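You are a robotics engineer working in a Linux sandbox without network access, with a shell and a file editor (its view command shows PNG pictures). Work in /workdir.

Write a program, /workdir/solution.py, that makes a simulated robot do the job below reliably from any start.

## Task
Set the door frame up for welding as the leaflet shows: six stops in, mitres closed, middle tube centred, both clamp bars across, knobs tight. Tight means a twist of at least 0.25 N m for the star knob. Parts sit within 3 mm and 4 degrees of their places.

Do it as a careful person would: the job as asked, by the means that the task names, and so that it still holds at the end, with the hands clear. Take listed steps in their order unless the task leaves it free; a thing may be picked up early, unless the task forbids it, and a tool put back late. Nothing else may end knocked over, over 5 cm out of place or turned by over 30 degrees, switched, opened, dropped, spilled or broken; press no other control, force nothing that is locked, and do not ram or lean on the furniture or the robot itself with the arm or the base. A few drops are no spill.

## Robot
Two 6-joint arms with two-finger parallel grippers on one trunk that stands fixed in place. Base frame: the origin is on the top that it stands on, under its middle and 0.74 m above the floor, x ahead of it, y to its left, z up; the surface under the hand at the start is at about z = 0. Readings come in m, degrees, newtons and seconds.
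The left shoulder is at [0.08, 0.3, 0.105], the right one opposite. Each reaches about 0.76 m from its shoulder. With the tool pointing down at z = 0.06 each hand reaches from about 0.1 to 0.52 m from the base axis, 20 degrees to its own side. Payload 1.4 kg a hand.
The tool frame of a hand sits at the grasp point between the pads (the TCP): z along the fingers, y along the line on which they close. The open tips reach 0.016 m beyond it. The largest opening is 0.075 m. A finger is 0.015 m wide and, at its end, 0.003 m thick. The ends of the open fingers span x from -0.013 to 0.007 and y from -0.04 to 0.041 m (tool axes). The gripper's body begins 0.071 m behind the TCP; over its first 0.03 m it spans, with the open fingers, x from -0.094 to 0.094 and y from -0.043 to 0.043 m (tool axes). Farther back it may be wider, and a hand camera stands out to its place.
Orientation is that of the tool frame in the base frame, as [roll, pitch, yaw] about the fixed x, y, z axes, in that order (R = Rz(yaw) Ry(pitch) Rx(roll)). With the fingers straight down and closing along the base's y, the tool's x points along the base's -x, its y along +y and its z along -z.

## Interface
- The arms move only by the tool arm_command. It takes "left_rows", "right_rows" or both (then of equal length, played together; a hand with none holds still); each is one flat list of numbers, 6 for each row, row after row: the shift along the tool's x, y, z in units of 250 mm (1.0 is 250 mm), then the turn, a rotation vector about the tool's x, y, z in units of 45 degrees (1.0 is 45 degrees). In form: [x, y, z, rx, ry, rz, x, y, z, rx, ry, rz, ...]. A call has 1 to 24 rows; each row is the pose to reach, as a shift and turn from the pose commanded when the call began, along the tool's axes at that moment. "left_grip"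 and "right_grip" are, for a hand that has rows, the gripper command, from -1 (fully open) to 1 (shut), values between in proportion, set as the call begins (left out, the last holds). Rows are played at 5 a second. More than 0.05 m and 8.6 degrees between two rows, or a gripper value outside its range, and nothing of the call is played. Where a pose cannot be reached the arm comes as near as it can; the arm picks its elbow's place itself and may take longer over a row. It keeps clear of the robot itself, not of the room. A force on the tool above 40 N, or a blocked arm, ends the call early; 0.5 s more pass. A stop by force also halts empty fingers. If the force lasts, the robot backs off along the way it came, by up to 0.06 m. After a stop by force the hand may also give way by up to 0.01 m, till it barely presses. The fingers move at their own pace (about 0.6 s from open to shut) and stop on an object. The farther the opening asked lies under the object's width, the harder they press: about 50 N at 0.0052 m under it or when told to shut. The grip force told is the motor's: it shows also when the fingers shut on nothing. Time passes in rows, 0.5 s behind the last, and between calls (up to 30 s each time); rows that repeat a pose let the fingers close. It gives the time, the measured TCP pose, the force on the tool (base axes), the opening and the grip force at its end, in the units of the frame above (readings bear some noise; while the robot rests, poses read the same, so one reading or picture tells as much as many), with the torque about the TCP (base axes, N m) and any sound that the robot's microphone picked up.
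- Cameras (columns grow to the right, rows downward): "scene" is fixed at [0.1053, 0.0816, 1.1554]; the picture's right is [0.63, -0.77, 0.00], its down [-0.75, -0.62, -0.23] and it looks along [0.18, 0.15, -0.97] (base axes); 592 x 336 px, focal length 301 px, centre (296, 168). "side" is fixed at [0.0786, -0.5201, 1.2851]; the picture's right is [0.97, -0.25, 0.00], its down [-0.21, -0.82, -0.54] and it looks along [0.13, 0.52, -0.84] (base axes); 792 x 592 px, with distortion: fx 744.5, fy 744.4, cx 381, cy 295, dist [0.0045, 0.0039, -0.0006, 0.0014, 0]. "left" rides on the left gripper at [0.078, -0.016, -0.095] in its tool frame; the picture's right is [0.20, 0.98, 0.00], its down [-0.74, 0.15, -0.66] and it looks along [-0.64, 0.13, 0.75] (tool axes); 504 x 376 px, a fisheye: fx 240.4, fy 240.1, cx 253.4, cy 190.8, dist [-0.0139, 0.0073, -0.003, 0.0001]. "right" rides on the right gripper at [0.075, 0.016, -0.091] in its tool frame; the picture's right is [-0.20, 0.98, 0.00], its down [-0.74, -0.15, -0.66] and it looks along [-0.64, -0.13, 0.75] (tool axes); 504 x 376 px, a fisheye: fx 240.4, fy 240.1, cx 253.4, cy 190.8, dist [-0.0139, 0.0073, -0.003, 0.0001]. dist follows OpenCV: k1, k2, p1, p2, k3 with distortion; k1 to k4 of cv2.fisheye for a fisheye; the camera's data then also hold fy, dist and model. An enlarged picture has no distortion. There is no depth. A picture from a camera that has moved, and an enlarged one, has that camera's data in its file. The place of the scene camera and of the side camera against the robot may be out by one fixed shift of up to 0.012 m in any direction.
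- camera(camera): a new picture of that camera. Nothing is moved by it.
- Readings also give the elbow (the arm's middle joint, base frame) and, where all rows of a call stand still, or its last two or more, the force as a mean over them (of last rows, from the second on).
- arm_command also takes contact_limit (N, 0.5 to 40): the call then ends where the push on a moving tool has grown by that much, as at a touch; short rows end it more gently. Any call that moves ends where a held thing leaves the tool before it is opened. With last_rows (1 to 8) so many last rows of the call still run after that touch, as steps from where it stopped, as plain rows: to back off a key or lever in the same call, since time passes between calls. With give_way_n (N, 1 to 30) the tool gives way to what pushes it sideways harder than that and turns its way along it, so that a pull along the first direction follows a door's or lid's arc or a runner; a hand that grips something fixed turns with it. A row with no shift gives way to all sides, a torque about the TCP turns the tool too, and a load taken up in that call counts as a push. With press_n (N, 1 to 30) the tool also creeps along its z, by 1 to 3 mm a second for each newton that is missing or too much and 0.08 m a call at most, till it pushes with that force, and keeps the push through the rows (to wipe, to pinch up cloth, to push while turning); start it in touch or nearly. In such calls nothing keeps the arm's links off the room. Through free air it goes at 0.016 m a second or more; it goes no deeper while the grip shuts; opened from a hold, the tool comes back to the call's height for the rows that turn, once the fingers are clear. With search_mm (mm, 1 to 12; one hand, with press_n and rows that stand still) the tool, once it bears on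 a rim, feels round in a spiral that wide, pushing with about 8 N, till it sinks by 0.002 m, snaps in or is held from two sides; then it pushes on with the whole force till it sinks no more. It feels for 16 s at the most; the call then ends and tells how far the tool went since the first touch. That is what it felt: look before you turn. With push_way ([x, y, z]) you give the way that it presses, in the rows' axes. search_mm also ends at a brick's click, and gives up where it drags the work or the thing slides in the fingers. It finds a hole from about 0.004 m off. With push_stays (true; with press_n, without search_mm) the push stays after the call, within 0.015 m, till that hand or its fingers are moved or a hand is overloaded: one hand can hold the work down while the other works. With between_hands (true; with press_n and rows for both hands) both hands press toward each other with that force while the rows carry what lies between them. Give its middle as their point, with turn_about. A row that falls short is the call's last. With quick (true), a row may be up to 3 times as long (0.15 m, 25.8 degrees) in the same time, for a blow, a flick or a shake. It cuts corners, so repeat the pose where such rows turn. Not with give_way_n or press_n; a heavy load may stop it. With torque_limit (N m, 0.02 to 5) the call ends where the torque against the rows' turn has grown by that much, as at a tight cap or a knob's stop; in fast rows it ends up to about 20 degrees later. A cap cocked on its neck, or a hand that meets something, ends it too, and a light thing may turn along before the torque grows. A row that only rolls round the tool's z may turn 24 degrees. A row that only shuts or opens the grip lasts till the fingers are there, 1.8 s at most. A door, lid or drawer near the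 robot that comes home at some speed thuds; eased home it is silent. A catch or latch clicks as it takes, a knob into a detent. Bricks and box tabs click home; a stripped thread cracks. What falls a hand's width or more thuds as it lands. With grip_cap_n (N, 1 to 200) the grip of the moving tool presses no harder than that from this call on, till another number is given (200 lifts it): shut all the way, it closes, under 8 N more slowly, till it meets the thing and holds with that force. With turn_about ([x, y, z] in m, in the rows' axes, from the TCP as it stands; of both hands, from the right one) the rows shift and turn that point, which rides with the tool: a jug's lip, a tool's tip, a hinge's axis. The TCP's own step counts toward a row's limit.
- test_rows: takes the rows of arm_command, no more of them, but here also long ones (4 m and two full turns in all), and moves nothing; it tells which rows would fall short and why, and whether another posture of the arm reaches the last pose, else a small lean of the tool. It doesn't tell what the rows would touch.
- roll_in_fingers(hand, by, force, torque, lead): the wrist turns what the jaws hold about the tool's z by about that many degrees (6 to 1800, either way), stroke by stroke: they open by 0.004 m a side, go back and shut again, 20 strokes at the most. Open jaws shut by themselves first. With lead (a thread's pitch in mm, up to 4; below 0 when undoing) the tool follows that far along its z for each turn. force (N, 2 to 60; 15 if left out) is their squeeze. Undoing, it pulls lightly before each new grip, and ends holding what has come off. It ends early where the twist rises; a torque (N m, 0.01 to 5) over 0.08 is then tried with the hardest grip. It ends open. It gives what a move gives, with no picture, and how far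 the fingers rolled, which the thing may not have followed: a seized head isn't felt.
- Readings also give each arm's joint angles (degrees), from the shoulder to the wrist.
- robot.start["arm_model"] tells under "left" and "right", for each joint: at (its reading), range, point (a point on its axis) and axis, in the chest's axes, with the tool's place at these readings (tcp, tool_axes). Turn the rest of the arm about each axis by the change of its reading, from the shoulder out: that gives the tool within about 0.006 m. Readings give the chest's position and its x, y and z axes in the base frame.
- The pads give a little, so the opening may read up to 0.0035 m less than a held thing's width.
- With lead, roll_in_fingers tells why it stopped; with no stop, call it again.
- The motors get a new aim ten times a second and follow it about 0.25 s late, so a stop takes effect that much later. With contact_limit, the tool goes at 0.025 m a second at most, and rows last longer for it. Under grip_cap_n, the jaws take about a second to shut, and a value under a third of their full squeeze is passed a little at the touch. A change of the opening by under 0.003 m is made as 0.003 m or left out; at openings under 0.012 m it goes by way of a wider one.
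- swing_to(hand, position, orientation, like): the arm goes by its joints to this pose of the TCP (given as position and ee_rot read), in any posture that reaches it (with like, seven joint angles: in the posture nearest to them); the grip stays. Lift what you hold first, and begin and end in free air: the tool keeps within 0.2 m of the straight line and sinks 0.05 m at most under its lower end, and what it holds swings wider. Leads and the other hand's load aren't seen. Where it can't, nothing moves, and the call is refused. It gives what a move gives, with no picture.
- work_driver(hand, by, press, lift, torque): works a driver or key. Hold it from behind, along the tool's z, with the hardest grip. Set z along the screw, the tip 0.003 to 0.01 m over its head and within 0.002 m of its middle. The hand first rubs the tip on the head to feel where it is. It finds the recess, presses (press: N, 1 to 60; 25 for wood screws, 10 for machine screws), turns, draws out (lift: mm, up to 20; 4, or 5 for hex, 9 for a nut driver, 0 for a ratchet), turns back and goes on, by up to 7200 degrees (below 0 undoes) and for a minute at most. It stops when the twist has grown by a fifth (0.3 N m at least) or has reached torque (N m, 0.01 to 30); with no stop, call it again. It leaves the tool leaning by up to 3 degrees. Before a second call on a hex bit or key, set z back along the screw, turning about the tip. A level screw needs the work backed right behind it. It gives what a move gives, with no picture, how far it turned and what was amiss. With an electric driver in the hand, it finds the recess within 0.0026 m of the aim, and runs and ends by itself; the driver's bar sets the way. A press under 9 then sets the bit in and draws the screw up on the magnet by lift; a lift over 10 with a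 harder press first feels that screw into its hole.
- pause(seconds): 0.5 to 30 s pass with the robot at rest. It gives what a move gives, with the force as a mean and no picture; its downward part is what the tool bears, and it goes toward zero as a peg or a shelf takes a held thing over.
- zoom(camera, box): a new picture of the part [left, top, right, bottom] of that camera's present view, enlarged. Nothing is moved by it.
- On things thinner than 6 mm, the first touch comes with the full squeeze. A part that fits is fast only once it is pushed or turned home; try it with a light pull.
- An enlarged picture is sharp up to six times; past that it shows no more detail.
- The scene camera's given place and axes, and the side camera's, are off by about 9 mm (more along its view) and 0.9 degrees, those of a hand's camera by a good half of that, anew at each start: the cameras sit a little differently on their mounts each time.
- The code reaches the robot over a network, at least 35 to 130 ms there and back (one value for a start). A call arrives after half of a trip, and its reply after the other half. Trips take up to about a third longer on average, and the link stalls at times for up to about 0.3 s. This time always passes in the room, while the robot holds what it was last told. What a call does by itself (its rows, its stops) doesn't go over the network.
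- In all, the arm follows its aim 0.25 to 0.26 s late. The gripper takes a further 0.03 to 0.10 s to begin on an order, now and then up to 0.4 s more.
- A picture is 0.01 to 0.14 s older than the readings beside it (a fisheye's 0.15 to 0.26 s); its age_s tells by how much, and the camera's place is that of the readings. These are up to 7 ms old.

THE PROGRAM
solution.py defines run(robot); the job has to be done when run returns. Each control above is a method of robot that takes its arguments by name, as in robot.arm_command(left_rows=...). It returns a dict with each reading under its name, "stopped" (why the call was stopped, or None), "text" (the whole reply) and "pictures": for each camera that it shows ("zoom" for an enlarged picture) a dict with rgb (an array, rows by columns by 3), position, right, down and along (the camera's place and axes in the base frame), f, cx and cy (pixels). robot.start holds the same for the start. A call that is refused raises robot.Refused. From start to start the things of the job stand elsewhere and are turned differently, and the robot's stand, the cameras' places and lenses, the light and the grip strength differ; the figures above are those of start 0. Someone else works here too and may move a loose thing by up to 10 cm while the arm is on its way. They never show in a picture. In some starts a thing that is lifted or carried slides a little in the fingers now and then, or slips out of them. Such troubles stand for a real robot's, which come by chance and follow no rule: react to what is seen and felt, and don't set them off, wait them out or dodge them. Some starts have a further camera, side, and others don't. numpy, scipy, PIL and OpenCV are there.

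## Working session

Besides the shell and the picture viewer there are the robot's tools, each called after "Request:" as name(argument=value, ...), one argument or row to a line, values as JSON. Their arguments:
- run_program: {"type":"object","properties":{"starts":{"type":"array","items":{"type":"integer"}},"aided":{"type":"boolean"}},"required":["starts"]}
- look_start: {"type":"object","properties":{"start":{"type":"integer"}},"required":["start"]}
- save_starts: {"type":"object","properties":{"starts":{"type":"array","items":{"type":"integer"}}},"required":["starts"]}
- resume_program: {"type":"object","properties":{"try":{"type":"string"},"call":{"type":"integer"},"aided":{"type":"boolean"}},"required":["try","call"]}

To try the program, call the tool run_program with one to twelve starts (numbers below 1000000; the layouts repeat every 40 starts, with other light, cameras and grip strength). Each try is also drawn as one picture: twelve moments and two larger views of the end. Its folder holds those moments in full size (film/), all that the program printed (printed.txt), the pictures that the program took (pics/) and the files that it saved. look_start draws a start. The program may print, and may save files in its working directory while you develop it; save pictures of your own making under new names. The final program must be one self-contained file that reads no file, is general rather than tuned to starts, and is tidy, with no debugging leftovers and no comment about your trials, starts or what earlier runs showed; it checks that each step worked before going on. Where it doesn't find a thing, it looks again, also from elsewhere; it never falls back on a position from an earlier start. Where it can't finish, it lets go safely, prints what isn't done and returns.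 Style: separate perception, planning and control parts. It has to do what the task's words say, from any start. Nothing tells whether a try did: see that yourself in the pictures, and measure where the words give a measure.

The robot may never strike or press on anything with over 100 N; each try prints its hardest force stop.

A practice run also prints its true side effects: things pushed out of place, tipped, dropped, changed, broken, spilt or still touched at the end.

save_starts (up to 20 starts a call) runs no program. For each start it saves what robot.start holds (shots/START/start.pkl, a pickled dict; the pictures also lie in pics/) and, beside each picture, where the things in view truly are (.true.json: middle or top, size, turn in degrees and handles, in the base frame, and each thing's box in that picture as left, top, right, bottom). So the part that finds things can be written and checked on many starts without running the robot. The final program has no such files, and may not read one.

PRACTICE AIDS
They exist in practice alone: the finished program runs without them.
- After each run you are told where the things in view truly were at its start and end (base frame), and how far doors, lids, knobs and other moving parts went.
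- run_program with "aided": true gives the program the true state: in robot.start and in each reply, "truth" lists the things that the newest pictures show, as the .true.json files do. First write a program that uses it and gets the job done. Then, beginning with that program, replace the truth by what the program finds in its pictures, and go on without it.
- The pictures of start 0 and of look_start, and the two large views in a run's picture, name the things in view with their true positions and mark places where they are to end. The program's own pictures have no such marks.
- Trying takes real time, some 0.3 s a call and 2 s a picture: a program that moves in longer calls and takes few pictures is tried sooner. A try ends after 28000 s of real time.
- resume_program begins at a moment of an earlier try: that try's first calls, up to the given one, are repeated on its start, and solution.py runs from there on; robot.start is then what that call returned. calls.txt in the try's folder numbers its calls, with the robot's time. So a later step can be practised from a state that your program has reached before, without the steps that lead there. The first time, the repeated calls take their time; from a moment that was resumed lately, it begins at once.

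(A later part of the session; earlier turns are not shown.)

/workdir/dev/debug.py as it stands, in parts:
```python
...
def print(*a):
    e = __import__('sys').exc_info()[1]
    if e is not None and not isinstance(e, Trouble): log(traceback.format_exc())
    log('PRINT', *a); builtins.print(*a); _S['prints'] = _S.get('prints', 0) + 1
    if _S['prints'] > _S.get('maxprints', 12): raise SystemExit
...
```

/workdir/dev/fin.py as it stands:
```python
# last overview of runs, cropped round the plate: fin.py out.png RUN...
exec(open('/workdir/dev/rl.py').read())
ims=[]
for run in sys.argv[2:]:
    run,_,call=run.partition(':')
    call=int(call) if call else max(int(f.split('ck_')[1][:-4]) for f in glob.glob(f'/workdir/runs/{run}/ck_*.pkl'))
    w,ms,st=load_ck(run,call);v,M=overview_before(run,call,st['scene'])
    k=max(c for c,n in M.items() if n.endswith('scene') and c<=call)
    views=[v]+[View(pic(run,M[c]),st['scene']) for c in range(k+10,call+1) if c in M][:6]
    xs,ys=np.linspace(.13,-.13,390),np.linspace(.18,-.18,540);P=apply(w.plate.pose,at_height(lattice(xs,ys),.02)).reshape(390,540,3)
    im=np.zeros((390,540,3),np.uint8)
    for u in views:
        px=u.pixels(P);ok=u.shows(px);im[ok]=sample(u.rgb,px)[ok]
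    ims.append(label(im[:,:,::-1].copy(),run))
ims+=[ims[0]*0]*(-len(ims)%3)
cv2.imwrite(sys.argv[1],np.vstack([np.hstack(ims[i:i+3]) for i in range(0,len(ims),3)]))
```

Request:
run_program(
  starts=[87,51,52,53,54,55,56,57,58,59,60,61],
)

```text
start 87: the program ran to its end; ended at 2127 s after 1361 calls; force stops 0; side effects: none; picture: runs/040_start87/film.png
truly, at the start (base frame, m): round stop middle [0.21, -0.083, 0.021], turned -18.0 degrees; round stop middle [0.188, -0.292, 0.021], turned -99.0 degrees; round stop middle [0.492, 0.097, 0.021], turned -87.0 degrees; round stop middle [0.167, 0.114, 0.021], turned 26.0 degrees; round stop middle [0.588, -0.147, 0.021], turned -105.0 degrees; round stop middle [0.313, -0.256, 0.021], turned 99.0 degrees; long frame tube middle [0.556, 0.528, 0.01], turned 70.0 degrees; long frame tube middle [0.417, 0.494, 0.01], turned -88.0 degrees; short frame tube middle [0.327, 0.453, 0.01], turned -57.0 degrees; short frame tube middle [0.156, 0.423, 0.01], turned 162.0 degrees; middle tube middle [0.312, 0.647, 0.01], turned 142.0 degrees; clamp bar middle [0.458, -0.073, 0.006], turned 81.0 degrees; clamp bar middle [0.448, -0.305, 0.006], turned -69.0 degrees; star knob middle [0.084, -0.086, 0.015], turned -86.0 degrees; star knob middle [0.448, -0.208, 0.015], turned 110.0 degrees
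truly, at the end (base frame, m): round stop middle [0.425, 0.225, 0.03], turned -17.0 degrees; round stop middle [0.425, 0.075, 0.03], turned -8.0 degrees; round stop middle [0.275, 0.225, 0.03], turned -85.0 degrees; round stop middle [0.275, 0.075, 0.03], turned 27.0 degrees; round stop middle [0.375, 0.275, 0.03], turned -147.0 degrees; round stop middle [0.325, 0.025, 0.03], turned -139.0 degrees; long frame tube middle [0.297, 0.149, 0.034], turned -90.0 degrees; long frame tube middle [0.403, 0.15, 0.034], turned 90.0 degrees; short frame tube middle [0.35, 0.047, 0.034], turned -1.0 degrees; short frame tube middle [0.35, 0.251, 0.034], turned -180.0 degrees; middle tube middle [0.351, 0.149, 0.034], turned 0.0 degrees; clamp bar middle [0.349, 0.1, 0.05], turned 91.0 degrees; clamp bar middle [0.35, 0.2, 0.05], turned -90.0 degrees; star knob middle [0.35, 0.2, 0.07], turned -115.0 degrees; star knob middle [0.35, 0.1, 0.07], turned -61.0 degrees
Looking again: the clamp bar does not show in the fingers as it should.
The door frame is set up.

start 51: the program ran to its end; ended at 2214 s after 1702 calls; force stops 0; side effects: none; picture: runs/040_start51/film.png
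truly, at the start (base frame, m): round stop middle [0.11, 0.108, 0.021], turned -25.0 degrees; round stop middle [0.233, -0.044, 0.021], turned -121.0 degrees; round stop middle [0.188, -0.215, 0.021], turned 81.0 degrees; round stop middle [0.07, -0.064, 0.021], turned -152.0 degrees; round stop middle [0.146, 0.242, 0.021], turned -34.0 degrees; round stop middle [0.258, -0.275, 0.021], turned 111.0 degrees; long frame tube middle [0.471, 0.478, 0.01], turned -72.0 degrees; long frame tube middle [0.377, 0.482, 0.01], turned -93.0 degrees; short frame tube middle [0.329, 0.41, 0.01], turned -92.0 degrees; short frame tube middle [0.172, 0.433, 0.01], turned 119.0 degrees; middle tube middle [0.181, 0.567, 0.01], turned -52.0 degrees; clamp bar middle [0.451, -0.195, 0.006], turned 37.0 degrees; clamp bar middle [0.611, -0.19, 0.006], turned -124.0 degrees; star knob middle [0.234, -0.159, 0.015], turned -145.0 degrees; star knob middle [0.496, 0.01, 0.015], turned -148.0 degrees; door frame leaflet middle [0.662, 0.12, 0.133], turned -89.0 degrees
truly, at the end (base frame, m): round stop middle [0.425, 0.075, 0.03], turned 34.0 degrees; round stop middle [0.275, 0.225, 0.03], turned -123.0 degrees; round stop middle [0.325, 0.025, 0.03], turned 22.0 degrees; round stop middle [0.375, 0.275, 0.03], turned -152.0 degrees; round stop middle [0.425, 0.225, 0.03], turned -169.0 degrees; round stop middle [0.275, 0.075, 0.03], turned -126.0 degrees; long frame tube middle [0.403, 0.151, 0.034], turned 90.0 degrees; long frame tube middle [0.297, 0.152, 0.034], turned -90.0 degrees; short frame tube middle [0.35, 0.049, 0.034], turned 0.0 degrees; short frame tube middle [0.35, 0.253, 0.034], turned 180.0 degrees; middle tube middle [0.351, 0.15, 0.034], turned -180.0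 degrees; clamp bar middle [0.35, 0.101, 0.05], turned 89.0 degrees; clamp bar middle [0.35, 0.201, 0.05], turned 89.0 degrees; star knob middle [0.35, 0.1, 0.07], turned 54.0 degrees; star knob middle [0.35, 0.2, 0.07], turned 14.0 degrees
The door frame is set up.

start 52: the program ran to its end; ended at 3059 s after 2221 calls; force stops 0; side effects: none; picture: runs/040_start52/film.png
truly, at the start (base frame, m): round stop middle [0.297, -0.251, 0.021], turned 163.0 degrees; round stop middle [0.18, -0.129, 0.021], turned 132.0 degrees; round stop middle [0.214, 0.008, 0.021], turned 92.0 degrees; round stop middle [0.134, -0.192, 0.012], turned -62.0 degrees; round stop middle [0.195, -0.262, 0.021], turned -92.0 degrees; round stop middle [0.143, -0.373, 0.021], turned 157.0 degrees; long frame tube middle [0.516, 0.24, 0.01], turned 82.0 degrees; long frame tube middle [0.43, 0.263, 0.01], turned -104.0 degrees; short frame tube middle [0.32, 0.207, 0.01], turned -78.0 degrees; short frame tube middle [0.198, 0.215, 0.01], turned -27.0 degrees; middle tube middle [0.178, -0.065, 0.01], turned 162.0 degrees; clamp bar middle [0.518, -0.272, 0.006], turned -98.0 degrees; clamp bar middle [0.486, -0.368, 0.006], turned 138.0 degrees; star knob middle [0.263, -0.434, 0.015], turned -61.0 degrees; star knob middle [0.5, -0.202, 0.015], turned 46.0 degrees; door frame leaflet middle [0.666, 0.01, 0.133], turned -88.0 degrees
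truly, at the end (base frame, m): round stop middle [0.425, -0.125, 0.03], turned -123.0 degrees; round stop middle [0.275, -0.125, 0.03], turned 88.0 degrees; round stop middle [0.275, 0.025, 0.03], turned 60.0 degrees; round stop middle [0.375, 0.075, 0.03], turned 101.0 degrees; round stop middle [0.425, 0.025, 0.03], turned 124.0 degrees; round stop middle [0.325, -0.175, 0.03], turned -172.0 degrees; long frame tube middle [0.403, -0.05, 0.034], turned 90.0 degrees; long frame tube middle [0.297, -0.049, 0.034], turned -90.0 degrees; short frame tube middle [0.351, 0.052, 0.034], turned -179.0 degrees; short frame tube middle [0.35, -0.151, 0.034], turned 0.0 degrees; middle tube middle [0.35, -0.05, 0.034], turned 179.0 degrees; clamp bar middle [0.35, -0.099, 0.05], turned -90.0 degrees; clamp bar middle [0.35, 0.0, 0.05], turned 90.0 degrees; star knob middle [0.35, 0.0, 0.07], turned -127.0 degrees; star knob middle [0.35, -0.1, 0.07], turned 26.0 degrees
Looking again: stopped in row 10 (right hand): the held thing left the tool; the commanded pose is now the measured one.
Looking again: a middle tube does not go into its place.
The door frame is set up.

start 53: the program ran to its end; ended at 2093 s after 1519 calls; force stops 0; side effects: none; picture: runs/040_start53/film.png
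truly, at the start (base frame, m): round stop middle [0.184, 0.092, 0.021], turned 131.0 degrees; round stop middle [0.385, -0.043, 0.021], turned 132.0 degrees; round stop middle [0.236, -0.163, 0.012], turned 173.0 degrees; round stop middle [0.093, 0.074, 0.021], turned -45.0 degrees; round stop middle [0.339, -0.161, 0.021], turned 150.0 degrees; round stop middle [0.46, 0.027, 0.021], turned 120.0 degrees; long frame tube middle [0.527, 0.625, 0.01], turned -126.0 degrees; long frame tube middle [0.403, 0.57, 0.01], turned -97.0 degrees; short frame tube middle [0.298, 0.502, 0.01], turned -100.0 degrees; short frame tube middle [0.149, 0.466, 0.01], turned 168.0 degrees; middle tube middle [0.171, 0.644, 0.01], turned 122.0 degrees; clamp bar middle [0.57, -0.056, 0.006], turned -141.0 degrees; clamp bar middle [0.508, 0.201, 0.006], turned 176.0 degrees; star knob middle [0.471, -0.068, 0.015], turned 108.0 degrees; star knob middle [0.409, -0.26, 0.015], turned -124.0 degrees; door frame leaflet middle [0.646, 0.252, 0.133], turned -90.0 degrees
truly, at the end (base frame, m): round stop middle [0.275, 0.325, 0.03], turned 128.0 degrees; round stop middle [0.425, 0.175, 0.03], turned 161.0 degrees; round stop middle [0.375, 0.375, 0.03], turned 33.0 degrees; round stop middle [0.425, 0.325, 0.03], turned 57.0 degrees; round stop middle [0.325, 0.125, 0.03], turned -122.0 degrees; round stop middle [0.275, 0.175, 0.03], turned 179.0 degrees; long frame tube middle [0.297, 0.249, 0.034], turned -90.0 degrees; long frame tube middle [0.403, 0.25, 0.034], turned 90.0 degrees; short frame tube middle [0.35, 0.351, 0.034], turned -179.0 degrees; short frame tube middle [0.35, 0.148, 0.034], turned 0.0 degrees; middle tube middle [0.351, 0.25, 0.034], turned 0.0 degrees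; clamp bar middle [0.351, 0.2, 0.05], turned 90.0 degrees; clamp bar middle [0.351, 0.3, 0.05], turned 90.0 degrees; star knob middle [0.35, 0.2, 0.07], turned -139.0 degrees; star knob middle [0.35, 0.3, 0.07], turned -153.0 degrees
Looking again: stopped in row 10 (left hand): the held thing left the tool; the commanded pose is now the measured one.
The door frame is set up.

start 54: the program ran to its end; ended at 2129 s after 1527 calls; force stops 0; side effects: none; picture: runs/040_start54/film.png
truly, at the start (base frame, m): round stop middle [0.133, -0.505, 0.021], turned 157.0 degrees; round stop middle [0.184, -0.418, 0.021], turned 148.0 degrees; round stop middle [0.217, -0.282, 0.021], turned 151.0 degrees; round stop middle [0.122, -0.452, 0.021], turned -152.0 degrees; round stop middle [0.201, -0.516, 0.021], turned -97.0 degrees; round stop middle [0.131, -0.213, 0.021], turned 90.0 degrees; long frame tube middle [0.423, 0.291, 0.01], turned 89.0 degrees; long frame tube middle [0.358, 0.215, 0.01], turned -80.0 degrees; short frame tube middle [0.246, 0.18, 0.01], turned -102.0 degrees; short frame tube middle [0.151, 0.139, 0.01], turned 95.0 degrees; middle tube middle [0.204, 0.311, 0.01], turned 135.0 degrees; clamp bar middle [0.469, 0.006, 0.006], turned -177.0 degrees; clamp bar middle [0.474, -0.32, 0.006], turned -105.0 degrees; star knob middle [0.373, -0.475, 0.015], turned -31.0 degrees; star knob middle [0.483, -0.483, 0.015], turned 101.0 degrees; door frame leaflet middle [0.614, -0.001, 0.133], turned -88.0 degrees
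truly, at the end (base frame, m): round stop middle [0.375, -0.175, 0.03], turned 157.0 degrees; round stop middle [0.275, -0.225, 0.03], turned -142.0 degrees; round stop middle [0.225, -0.175, 0.03], turned -163.0 degrees; round stop middle [0.225, -0.025, 0.03], turned -48.0 degrees; round stop middle [0.375, -0.025, 0.03], turned -158.0 degrees; round stop middle [0.325, 0.025, 0.03], turned -146.0 degrees; long frame tube middle [0.353, -0.1, 0.034], turned 90.0 degrees; long frame tube middle [0.247, -0.1, 0.034], turned -90.0 degrees; short frame tube middle [0.299, 0.002, 0.034], turned 180.0 degrees; short frame tube middle [0.3, -0.202, 0.034], turned 0.0 degrees; middle tube middle [0.299, -0.099, 0.034], turned 1.0 degrees; clamp bar middle [0.3, -0.05, 0.05], turned -90.0 degrees; clamp bar middle [0.301, -0.15, 0.05], turned -90.0 degrees; star knob middle [0.3, -0.15, 0.07], turned -17.0 degrees; star knob middle [0.3, -0.05, 0.07], turned -94.0 degrees
Looking again: stopped in row 6 (right hand): the held thing left the tool; the commanded pose is now the measured one.
The door frame is set up.

start 55: the program ran to its end; ended at 2062 s after 1351 calls; force stops 0; side effects: none; picture: runs/040_start55/film.png
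truly, at the start (base frame, m): round stop middle [0.337, -0.156, 0.021], turned 75.0 degrees; round stop middle [0.111, -0.098, 0.021], turned 131.0 degrees; round stop middle [0.159, -0.183, 0.021], turned -38.0 degrees; round stop middle [0.23, -0.07, 0.021], turned -18.0 degrees; round stop middle [0.17, -0.37, 0.021], turned -96.0 degrees; round stop middle [0.469, -0.361, 0.021], turned -127.0 degrees; long frame tube middle [0.614, 0.285, 0.01], turned -9.0 degrees; long frame tube middle [0.409, 0.405, 0.01], turned -77.0 degrees; short frame tube middle [0.287, 0.266, 0.01], turned 163.0 degrees; short frame tube middle [0.317, 0.462, 0.01], turned 120.0 degrees; middle tube middle [0.177, 0.236, 0.01], turned -88.0 degrees; clamp bar middle [0.442, -0.166, 0.006], turned -96.0 degrees; clamp bar middle [0.444, -0.253, 0.006], turned -51.0 degrees; star knob middle [0.528, 0.05, 0.015], turned 179.0 degrees; star knob middle [0.411, -0.384, 0.015], turned 117.0 degrees; door frame leaflet middle [0.674, 0.001, 0.133], turned -92.0 degrees
truly, at the end (base frame, m): round stop middle [0.325, -0.075, 0.03], turned 31.0 degrees; round stop middle [0.425, 0.125, 0.03], turned -3.0 degrees; round stop middle [0.425, -0.025, 0.03], turned 113.0 degrees; round stop middle [0.275, -0.025, 0.03], turned -18.0 degrees; round stop middle [0.375, 0.175, 0.03], turned -95.0 degrees; round stop middle [0.275, 0.125, 0.03], turned -37.0 degrees; long frame tube middle [0.403, 0.05, 0.034], turned 90.0 degrees; long frame tube middle [0.297, 0.05, 0.034], turned -90.0 degrees; short frame tube middle [0.349, 0.152, 0.034], turned -180.0 degrees; short frame tube middle [0.35, -0.052, 0.034], turned 0.0 degrees; middle tube middle [0.351, 0.05, 0.034], turned 0.0 degrees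; clamp bar middle [0.35, 0.001, 0.05], turned -91.0 degrees; clamp bar middle [0.35, 0.1, 0.05], turned -90.0 degrees; star knob middle [0.35, 0.1, 0.07], turned 37.0 degrees; star knob middle [0.35, 0.0, 0.07], turned 57.0 degrees
The door frame is set up.

start 56: the program ran to its end; ended at 1960 s after 1242 calls; force stops 0; side effects: none; picture: runs/040_start56/film.png
truly, at the start (base frame, m): round stop middle [0.136, -0.089, 0.021], turned 131.0 degrees; round stop middle [0.19, 0.092, 0.021], turned -80.0 degrees; round stop middle [0.207, -0.165, 0.021], turned -20.0 degrees; round stop middle [0.376, -0.072, 0.021], turned -2.0 degrees; round stop middle [0.158, -0.146, 0.021], turned -79.0 degrees; round stop middle [0.153, 0.008, 0.021], turned -112.0 degrees; long frame tube middle [0.475, 0.372, 0.01], turned 100.0 degrees; long frame tube middle [0.368, 0.502, 0.01], turned -89.0 degrees; short frame tube middle [0.302, 0.411, 0.01], turned -87.0 degrees; short frame tube middle [0.177, 0.445, 0.01], turned -82.0 degrees; middle tube middle [0.262, 0.548, 0.01], turned 43.0 degrees; clamp bar middle [0.514, 0.098, 0.006], turned 14.0 degrees; clamp bar middle [0.378, -0.215, 0.006], turned -20.0 degrees; star knob middle [0.475, -0.173, 0.015], turned 123.0 degrees; star knob middle [0.589, -0.138, 0.015], turned 155.0 degrees; door frame leaflet middle [0.667, 0.131, 0.133], turned -90.0 degrees
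truly, at the end (base frame, m): round stop middle [0.425, 0.075, 0.03], turned -153.0 degrees; round stop middle [0.275, 0.225, 0.03], turned -124.0 degrees; round stop middle [0.325, 0.025, 0.03], turned 130.0 degrees; round stop middle [0.275, 0.075, 0.03], turned -122.0 degrees; round stop middle [0.375, 0.275, 0.03], turned -94.0 degrees; round stop middle [0.425, 0.225, 0.03], turned -143.0 degrees; long frame tube middle [0.403, 0.15, 0.034], turned 90.0 degrees; long frame tube middle [0.297, 0.15, 0.034], turned -90.0 degrees; short frame tube middle [0.35, 0.048, 0.034], turned 0.0 degrees; short frame tube middle [0.35, 0.252, 0.034], turned -180.0 degrees; middle tube middle [0.351, 0.15, 0.034], turned 1.0 degrees; clamp bar middle [0.35, 0.2, 0.05], turned 90.0 degrees; clamp bar middle [0.349, 0.1, 0.05], turned 90.0 degrees; star knob middle [0.35, 0.2, 0.07], turned -23.0 degrees; star knob middle [0.35, 0.1, 0.07], turned 97.0 degrees
The door frame is set up.

start 57: the program ran to its end; ended at 2856 s after 2146 calls; force stops 0; side effects: none; picture: runs/040_start57/film.png
truly, at the start (base frame, m): round stop middle [0.127, 0.043, 0.021], turned 4.0 degrees; round stop middle [0.163, 0.102, 0.021], turned 58.0 degrees; round stop middle [0.134, -0.019, 0.021], turned -23.0 degrees; round stop middle [0.114, -0.106, 0.021], turned 150.0 degrees; round stop middle [0.065, -0.152, 0.021], turned 14.0 degrees; round stop middle [0.353, -0.067, 0.012], turned -179.0 degrees; long frame tube middle [0.499, 0.554, 0.01], turned -104.0 degrees; long frame tube middle [0.419, 0.457, 0.01], turned -86.0 degrees; short frame tube middle [0.344, 0.449, 0.01], turned -86.0 degrees; short frame tube middle [0.217, 0.623, 0.01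], turned 37.0 degrees; middle tube middle [0.243, 0.373, 0.01], turned 69.0 degrees; clamp bar middle [0.55, -0.137, 0.006], turned 16.0 degrees; clamp bar middle [0.501, 0.223, 0.006], turned 28.0 degrees; star knob middle [0.463, -0.058, 0.015], turned -109.0 degrees; star knob middle [0.428, -0.132, 0.015], turned -62.0 degrees; door frame leaflet middle [0.663, 0.207, 0.133], turned -90.0 degrees
truly, at the end (base frame, m): round stop middle [0.425, 0.225, 0.03], turned 122.0 degrees; round stop middle [0.275, 0.225, 0.03], turned 13.0 degrees; round stop middle [0.275, 0.075, 0.03], turned 81.0 degrees; round stop middle [0.325, 0.025, 0.03], turned 178.0 degrees; round stop middle [0.375, 0.275, 0.03], turned 105.0 degrees; round stop middle [0.425, 0.075, 0.03], turned 4.0 degrees; long frame tube middle [0.402, 0.15, 0.034], turned 90.0 degrees; long frame tube middle [0.297, 0.151, 0.034], turned 90.0 degrees; short frame tube middle [0.35, 0.252, 0.034], turned -180.0 degrees; short frame tube middle [0.35, 0.048, 0.034], turned 0.0 degrees; middle tube middle [0.35, 0.149, 0.034], turned 1.0 degrees; clamp bar middle [0.35, 0.1, 0.05], turned -90.0 degrees; clamp bar middle [0.35, 0.199, 0.05], turned 90.0 degrees; star knob middle [0.35, 0.1, 0.07], turned 123.0 degrees; star knob middle [0.35, 0.2, 0.07], turned 140.0 degrees
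Looking again: stopped in row 14 (left hand): the held thing left the tool; the commanded pose is now the measured one.
Looking again: a short tube does not go into its place.
The door frame is set up.

start 58: the program ran to its end; ended at 2355 s after 1524 calls; force stops 0; side effects: none; picture: runs/040_start58/film.png
truly, at the start (base frame, m): round stop middle [0.156, 0.211, 0.021], turned 163.0 degrees; round stop middle [0.215, -0.209, 0.021], turned 140.0 degrees; round stop middle [0.37, -0.242, 0.021], turned 71.0 degrees; round stop middle [0.293, -0.357, 0.021], turned 35.0 degrees; round stop middle [0.161, -0.211, 0.021], turned 152.0 degrees; round stop middle [0.476, -0.101, 0.021], turned -157.0 degrees; long frame tube middle [0.554, 0.471, 0.01], turned 8.0 degrees; long frame tube middle [0.283, 0.466, 0.01], turned -90.0 degrees; short frame tube middle [0.404, 0.418, 0.01], turned -97.0 degrees; short frame tube middle [0.162, 0.469, 0.01], turned 16.0 degrees; middle tube middle [0.18, 0.301, 0.01], turned 133.0 degrees; clamp bar middle [0.493, 0.032, 0.006], turned 167.0 degrees; clamp bar middle [0.442, -0.182, 0.006], turned -98.0 degrees; star knob middle [0.171, -0.071, 0.015], turned -71.0 degrees; star knob middle [0.606, -0.118, 0.015], turned -45.0 degrees; door frame leaflet middle [0.652, 0.158, 0.133], turned -89.0 degrees
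truly, at the end (base frame, m): round stop middle [0.425, 0.225, 0.03], turned -137.0 degrees; round stop middle [0.275, 0.075, 0.03], turned 34.0 degrees; round stop middle [0.325, 0.025, 0.03], turned -62.0 degrees; round stop middle [0.375, 0.275, 0.03], turned 132.0 degrees; round stop middle [0.275, 0.225, 0.03], turned -103.0 degrees; round stop middle [0.425, 0.075, 0.03], turned -6.0 degrees; long frame tube middle [0.297, 0.15, 0.034], turned -90.0 degrees; long frame tube middle [0.403, 0.15, 0.034], turned 90.0 degrees; short frame tube middle [0.35, 0.251, 0.034], turned -179.0 degrees; short frame tube middle [0.35, 0.048, 0.034], turned 0.0 degrees; middle tube middle [0.35, 0.15, 0.034], turned 0.0 degrees; clamp bar middle [0.35, 0.199, 0.05], turned 90.0 degrees; clamp bar middle [0.35, 0.099, 0.05], turned -90.0 degrees; star knob middle [0.35, 0.2, 0.07], turned 36.0 degrees; star knob middle [0.35, 0.1, 0.07], turned 127.0 degrees
Looking again: stopped in row 6 (left hand): the held thing left the tool; the commanded pose is now the measured one.
Looking again: stopped in row 6 (left hand): the held thing left the tool; the commanded pose is now the measured one.
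The door frame is set up.

start 59: the program ran to its end; ended at 2385 s after 1574 calls; force stops 0; side effects: none; picture: runs/040_start59/film.png
truly, at the start (base frame, m): round stop middle [0.219, -0.227, 0.021], turned 165.0 degrees; round stop middle [0.164, 0.03, 0.021], turned 129.0 degrees; round stop middle [0.197, -0.3, 0.021], turned -105.0 degrees; round stop middle [0.211, -0.329, 0.012], turned -67.0 degrees; round stop middle [0.203, -0.058, 0.021], turned 12.0 degrees; round stop middle [0.677, -0.121, 0.021], turned -101.0 degrees; long frame tube middle [0.494, 0.364, 0.01], turned 95.0 degrees; long frame tube middle [0.427, 0.372, 0.01], turned -87.0 degrees; short frame tube middle [0.225, 0.245, 0.01], turned -97.0 degrees; short frame tube middle [0.311, 0.37, 0.01], turned 165.0 degrees; middle tube middle [0.23, 0.472, 0.01], turned 70.0 degrees; clamp bar middle [0.522, -0.149, 0.006], turned 125.0 degrees; clamp bar middle [0.358, -0.182, 0.006], turned -8.0 degrees; star knob middle [0.482, -0.313, 0.015], turned -77.0 degrees; star knob middle [0.381, -0.299, 0.015], turned -105.0 degrees; door frame leaflet middle [0.655, 0.147, 0.133], turned -98.0 degrees
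truly, at the end (base frame, m): round stop middle [0.325, -0.075, 0.03], turned 91.0 degrees; round stop middle [0.275, -0.025, 0.03], turned 128.0 degrees; round stop middle [0.425, -0.025, 0.03], turned 92.0 degrees; round stop middle [0.425, 0.125, 0.03], turned -66.0 degrees; round stop middle [0.275, 0.125, 0.03], turned 11.0 degrees; round stop middle [0.375, 0.175, 0.03], turned -74.0 degrees; long frame tube middle [0.403, 0.05, 0.034], turned 90.0 degrees; long frame tube middle [0.297, 0.049, 0.034], turned -90.0 degrees; short frame tube middle [0.35, 0.153, 0.034], turned -179.0 degrees; short frame tube middle [0.35, -0.052, 0.034], turned 0.0 degrees; middle tube middle [0.351, 0.05, 0.034], turned 0.0 degrees; clamp bar middle [0.35, 0.0, 0.05], turned 90.0 degrees; clamp bar middle [0.349, 0.1, 0.05], turned -90.0 degrees; star knob middle [0.35, 0.1, 0.07], turned 160.0 degrees; star knob middle [0.35, 0.0, 0.07], turned 160.0 degrees
Looking again: stopped in row 6 (right hand): the held thing left the tool; the commanded pose is now the measured one.
The door frame is set up.

start 60: the program ran to its end; ended at 2333 s after 1682 calls; force stops 0; side effects: none; picture: runs/040_start60/film.png
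truly, at the start (base frame, m): round stop middle [0.343, -0.147, 0.021], turned -136.0 degrees; round stop middle [0.208, -0.116, 0.021], turned -124.0 degrees; round stop middle [0.576, -0.307, 0.021], turned 177.0 degrees; round stop middle [0.489, 0.088, 0.021], turned -131.0 degrees; round stop middle [0.114, -0.158, 0.021], turned 119.0 degrees; round stop middle [0.18, 0.072, 0.021], turned 108.0 degrees; long frame tube middle [0.561, 0.41, 0.01], turned -65.0 degrees; long frame tube middle [0.357, 0.369, 0.01], turned -102.0 degrees; short frame tube middle [0.455, 0.333, 0.01], turned -79.0 degrees; short frame tube middle [0.23, 0.316, 0.01], turned -109.0 degrees; middle tube middle [0.161, 0.156, 0.01], turned 92.0 degrees; clamp bar middle [0.375, -0.37, 0.006], turned -180.0 degrees; clamp bar middle [0.445, -0.244, 0.006], turned -91.0 degrees; star knob middle [0.221, -0.052, 0.015], turned 110.0 degrees; star knob middle [0.51, -0.399, 0.015], turned 121.0 degrees; door frame leaflet middle [0.633, 0.027, 0.133], turned -91.0 degrees
truly, at the end (base frame, m): round stop middle [0.325, -0.075, 0.03], turned -137.0 degrees; round stop middle [0.275, 0.125, 0.03], turned 56.0 degrees; round stop middle [0.425, -0.025, 0.03], turned 87.0 degrees; round stop middle [0.375, 0.175, 0.03], turned -160.0 degrees; round stop middle [0.425, 0.125, 0.03], turned -116.0 degrees; round stop middle [0.275, -0.025, 0.03], turned 106.0 degrees; long frame tube middle [0.403, 0.051, 0.034], turned 90.0 degrees; long frame tube middle [0.297, 0.05, 0.034], turned -90.0 degrees; short frame tube middle [0.35, 0.152, 0.034], turned -180.0 degrees; short frame tube middle [0.35, -0.051, 0.034], turned 0.0 degrees; middle tube middle [0.351, 0.05, 0.034], turned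 180.0 degrees; clamp bar middle [0.35, 0.1, 0.05], turned -90.0 degrees; clamp bar middle [0.351, 0.0, 0.05], turned -90.0 degrees; star knob middle [0.35, 0.1, 0.07], turned 69.0 degrees; star knob middle [0.35, 0.0, 0.07], turned 129.0 degrees
Looking again: stopped in row 6 (right hand): the held thing left the tool; the commanded pose is now the measured one.
The door frame is set up.

start 61: the program ran to its end; ended at 2789 s after 1957 calls; force stops 0; side effects: none; picture: runs/040_start61/film.png
truly, at the start (base frame, m): round stop middle [0.122, -0.172, 0.021], turned 179.0 degrees; round stop middle [0.146, -0.096, 0.021], turned -10.0 degrees; round stop middle [0.11, 0.074, 0.021], turned -19.0 degrees; round stop middle [0.655, -0.236, 0.021], turned 25.0 degrees; round stop middle [0.394, -0.063, 0.021], turned -140.0 degrees; round stop middle [0.202, -0.14, 0.021], turned -116.0 degrees; long frame tube middle [0.479, 0.441, 0.01], turned 105.0 degrees; long frame tube middle [0.391, 0.474, 0.01], turned -87.0 degrees; short frame tube middle [0.316, 0.418, 0.01], turned -105.0 degrees; short frame tube middle [0.185, 0.446, 0.01], turned 5.0 degrees; middle tube middle [0.302, 0.598, 0.01], turned 149.0 degrees; clamp bar middle [0.49, -0.063, 0.006], turned -25.0 degrees; clamp bar middle [0.499, 0.069, 0.006], turned 35.0 degrees; star knob middle [0.383, -0.125, 0.015], turned 20.0 degrees; star knob middle [0.519, -0.25, 0.015], turned 93.0 degrees; door frame leaflet middle [0.656, 0.222, 0.133], turned -90.0 degrees
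truly, at the end (base frame, m): round stop middle [0.425, 0.075, 0.03], turned 76.0 degrees; round stop middle [0.425, 0.225, 0.03], turned -127.0 degrees; round stop middle [0.275, 0.075, 0.03], turned 40.0 degrees; round stop middle [0.375, 0.275, 0.03], turned 25.0 degrees; round stop middle [0.275, 0.225, 0.03], turned 165.0 degrees; round stop middle [0.325, 0.025, 0.03], turned -11.0 degrees; long frame tube middle [0.297, 0.151, 0.034], turned -90.0 degrees; long frame tube middle [0.403, 0.15, 0.034], turned 90.0 degrees; short frame tube middle [0.35, 0.252, 0.034], turned -180.0 degrees; short frame tube middle [0.35, 0.048, 0.034], turned 0.0 degrees; middle tube middle [0.349, 0.15, 0.034], turned 180.0 degrees; clamp bar middle [0.349, 0.1, 0.05], turned -90.0 degrees; clamp bar middle [0.35, 0.2, 0.05], turned 90.0 degrees; star knob middle [0.35, 0.2, 0.07], turned -104.0 degrees; star knob middle [0.35, 0.1, 0.07], turned -131.0 degrees
Looking again: stopped in row 3 (right hand): the held thing left the tool; the commanded pose is now the measured one.
Looking again: stopped in row 6 (left hand): the held thing left the tool; the commanded pose is now the measured one.
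Looking again: stopped in row 7 (left hand): the held thing left the tool; the commanded pose is now the measured one.
The door frame is set up.
```

```bash
cd /workdir && python3 dev/fin.py tmp/fin.png runs/040_start* && python3 -c "
from PIL import Image; print(Image.open('tmp/fin.png').size)"
```

```text
Traceback (most recent call last):
  File "/workdir/dev/fin.py", line 6, in <module>
    call=int(call) if call else max(int(f.split('ck_')[1][:-4]) for f in glob.glob(f'/workdir/runs/{run}/ck_*.pkl'))
                                ~~~^^^^^^^^^^^^^^^^^^^^^^^^^^^^^^^^^^^^^^^^^^^^^^^^^^^^^^^^^^^^^^^^^^^^^^^^^^^^^^^^^
ValueError: max() iterable argument is empty
```

View /workdir/tmp/fin.png

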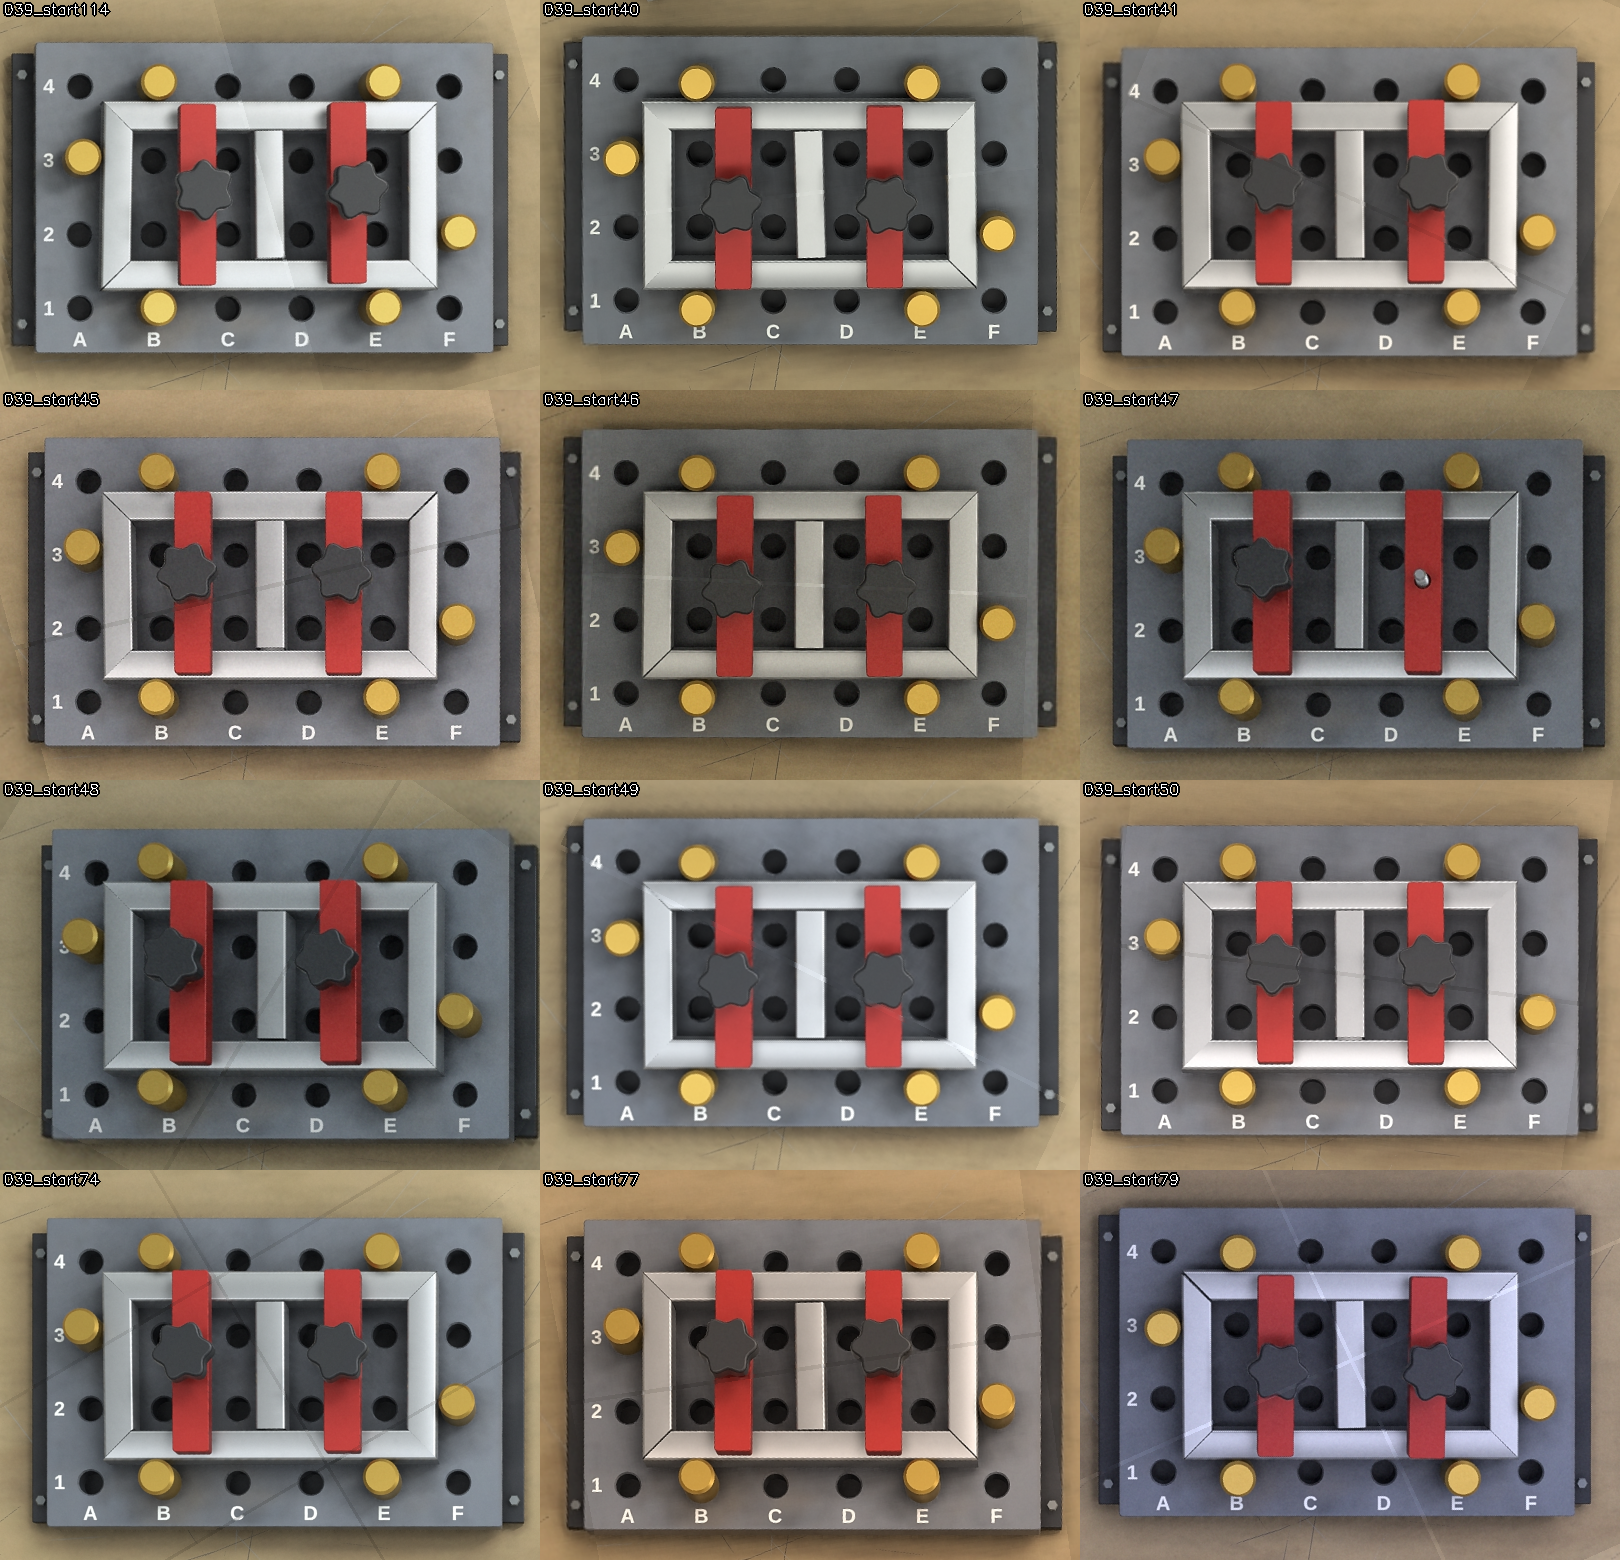

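```bash
cd /workdir && cat dev/fin.py && python3 dev/fin.py tmp/fin40.png $(cd runs; ls -d 040_start*)
```

```text
# last overview of runs, cropped round the plate: fin.py out.png RUN...
exec(open('/workdir/dev/rl.py').read())
ims=[]
for run in sys.argv[2:]:
    run,_,call=run.partition(':')
    call=int(call) if call else max(int(f.split('ck_')[1][:-4]) for f in glob.glob(f'/workdir/runs/{run}/ck_*.pkl'))
    w,ms,st=load_ck(run,call);v,M=overview_before(run,call,st['scene'])
    k=max(c for c,n in M.items() if n.endswith('scene') and c<=call)
    views=[v]+[View(pic(run,M[c]),st['scene']) for c in range(k+10,call+1) if c in M][:6]
    xs,ys=np.linspace(.13,-.13,390),np.linspace(.18,-.18,540);P=apply(w.plate.pose,at_height(lattice(xs,ys),.02)).reshape(390,540,3)
    im=np.zeros((390,540,3),np.uint8)
    for u in views:
        px=u.pixels(P);ok=u.shows(px);im[ok]=sample(u.rgb,px)[ok]
    ims.append(label(im[:,:,::-1].copy(),run))
ims+=[ims[0]*0]*(-len(ims)%3)
cv2.imwrite(sys.argv[1],np.vstack([np.hstack(ims[i:i+3]) for i in range(0,len(ims),3)]))
```

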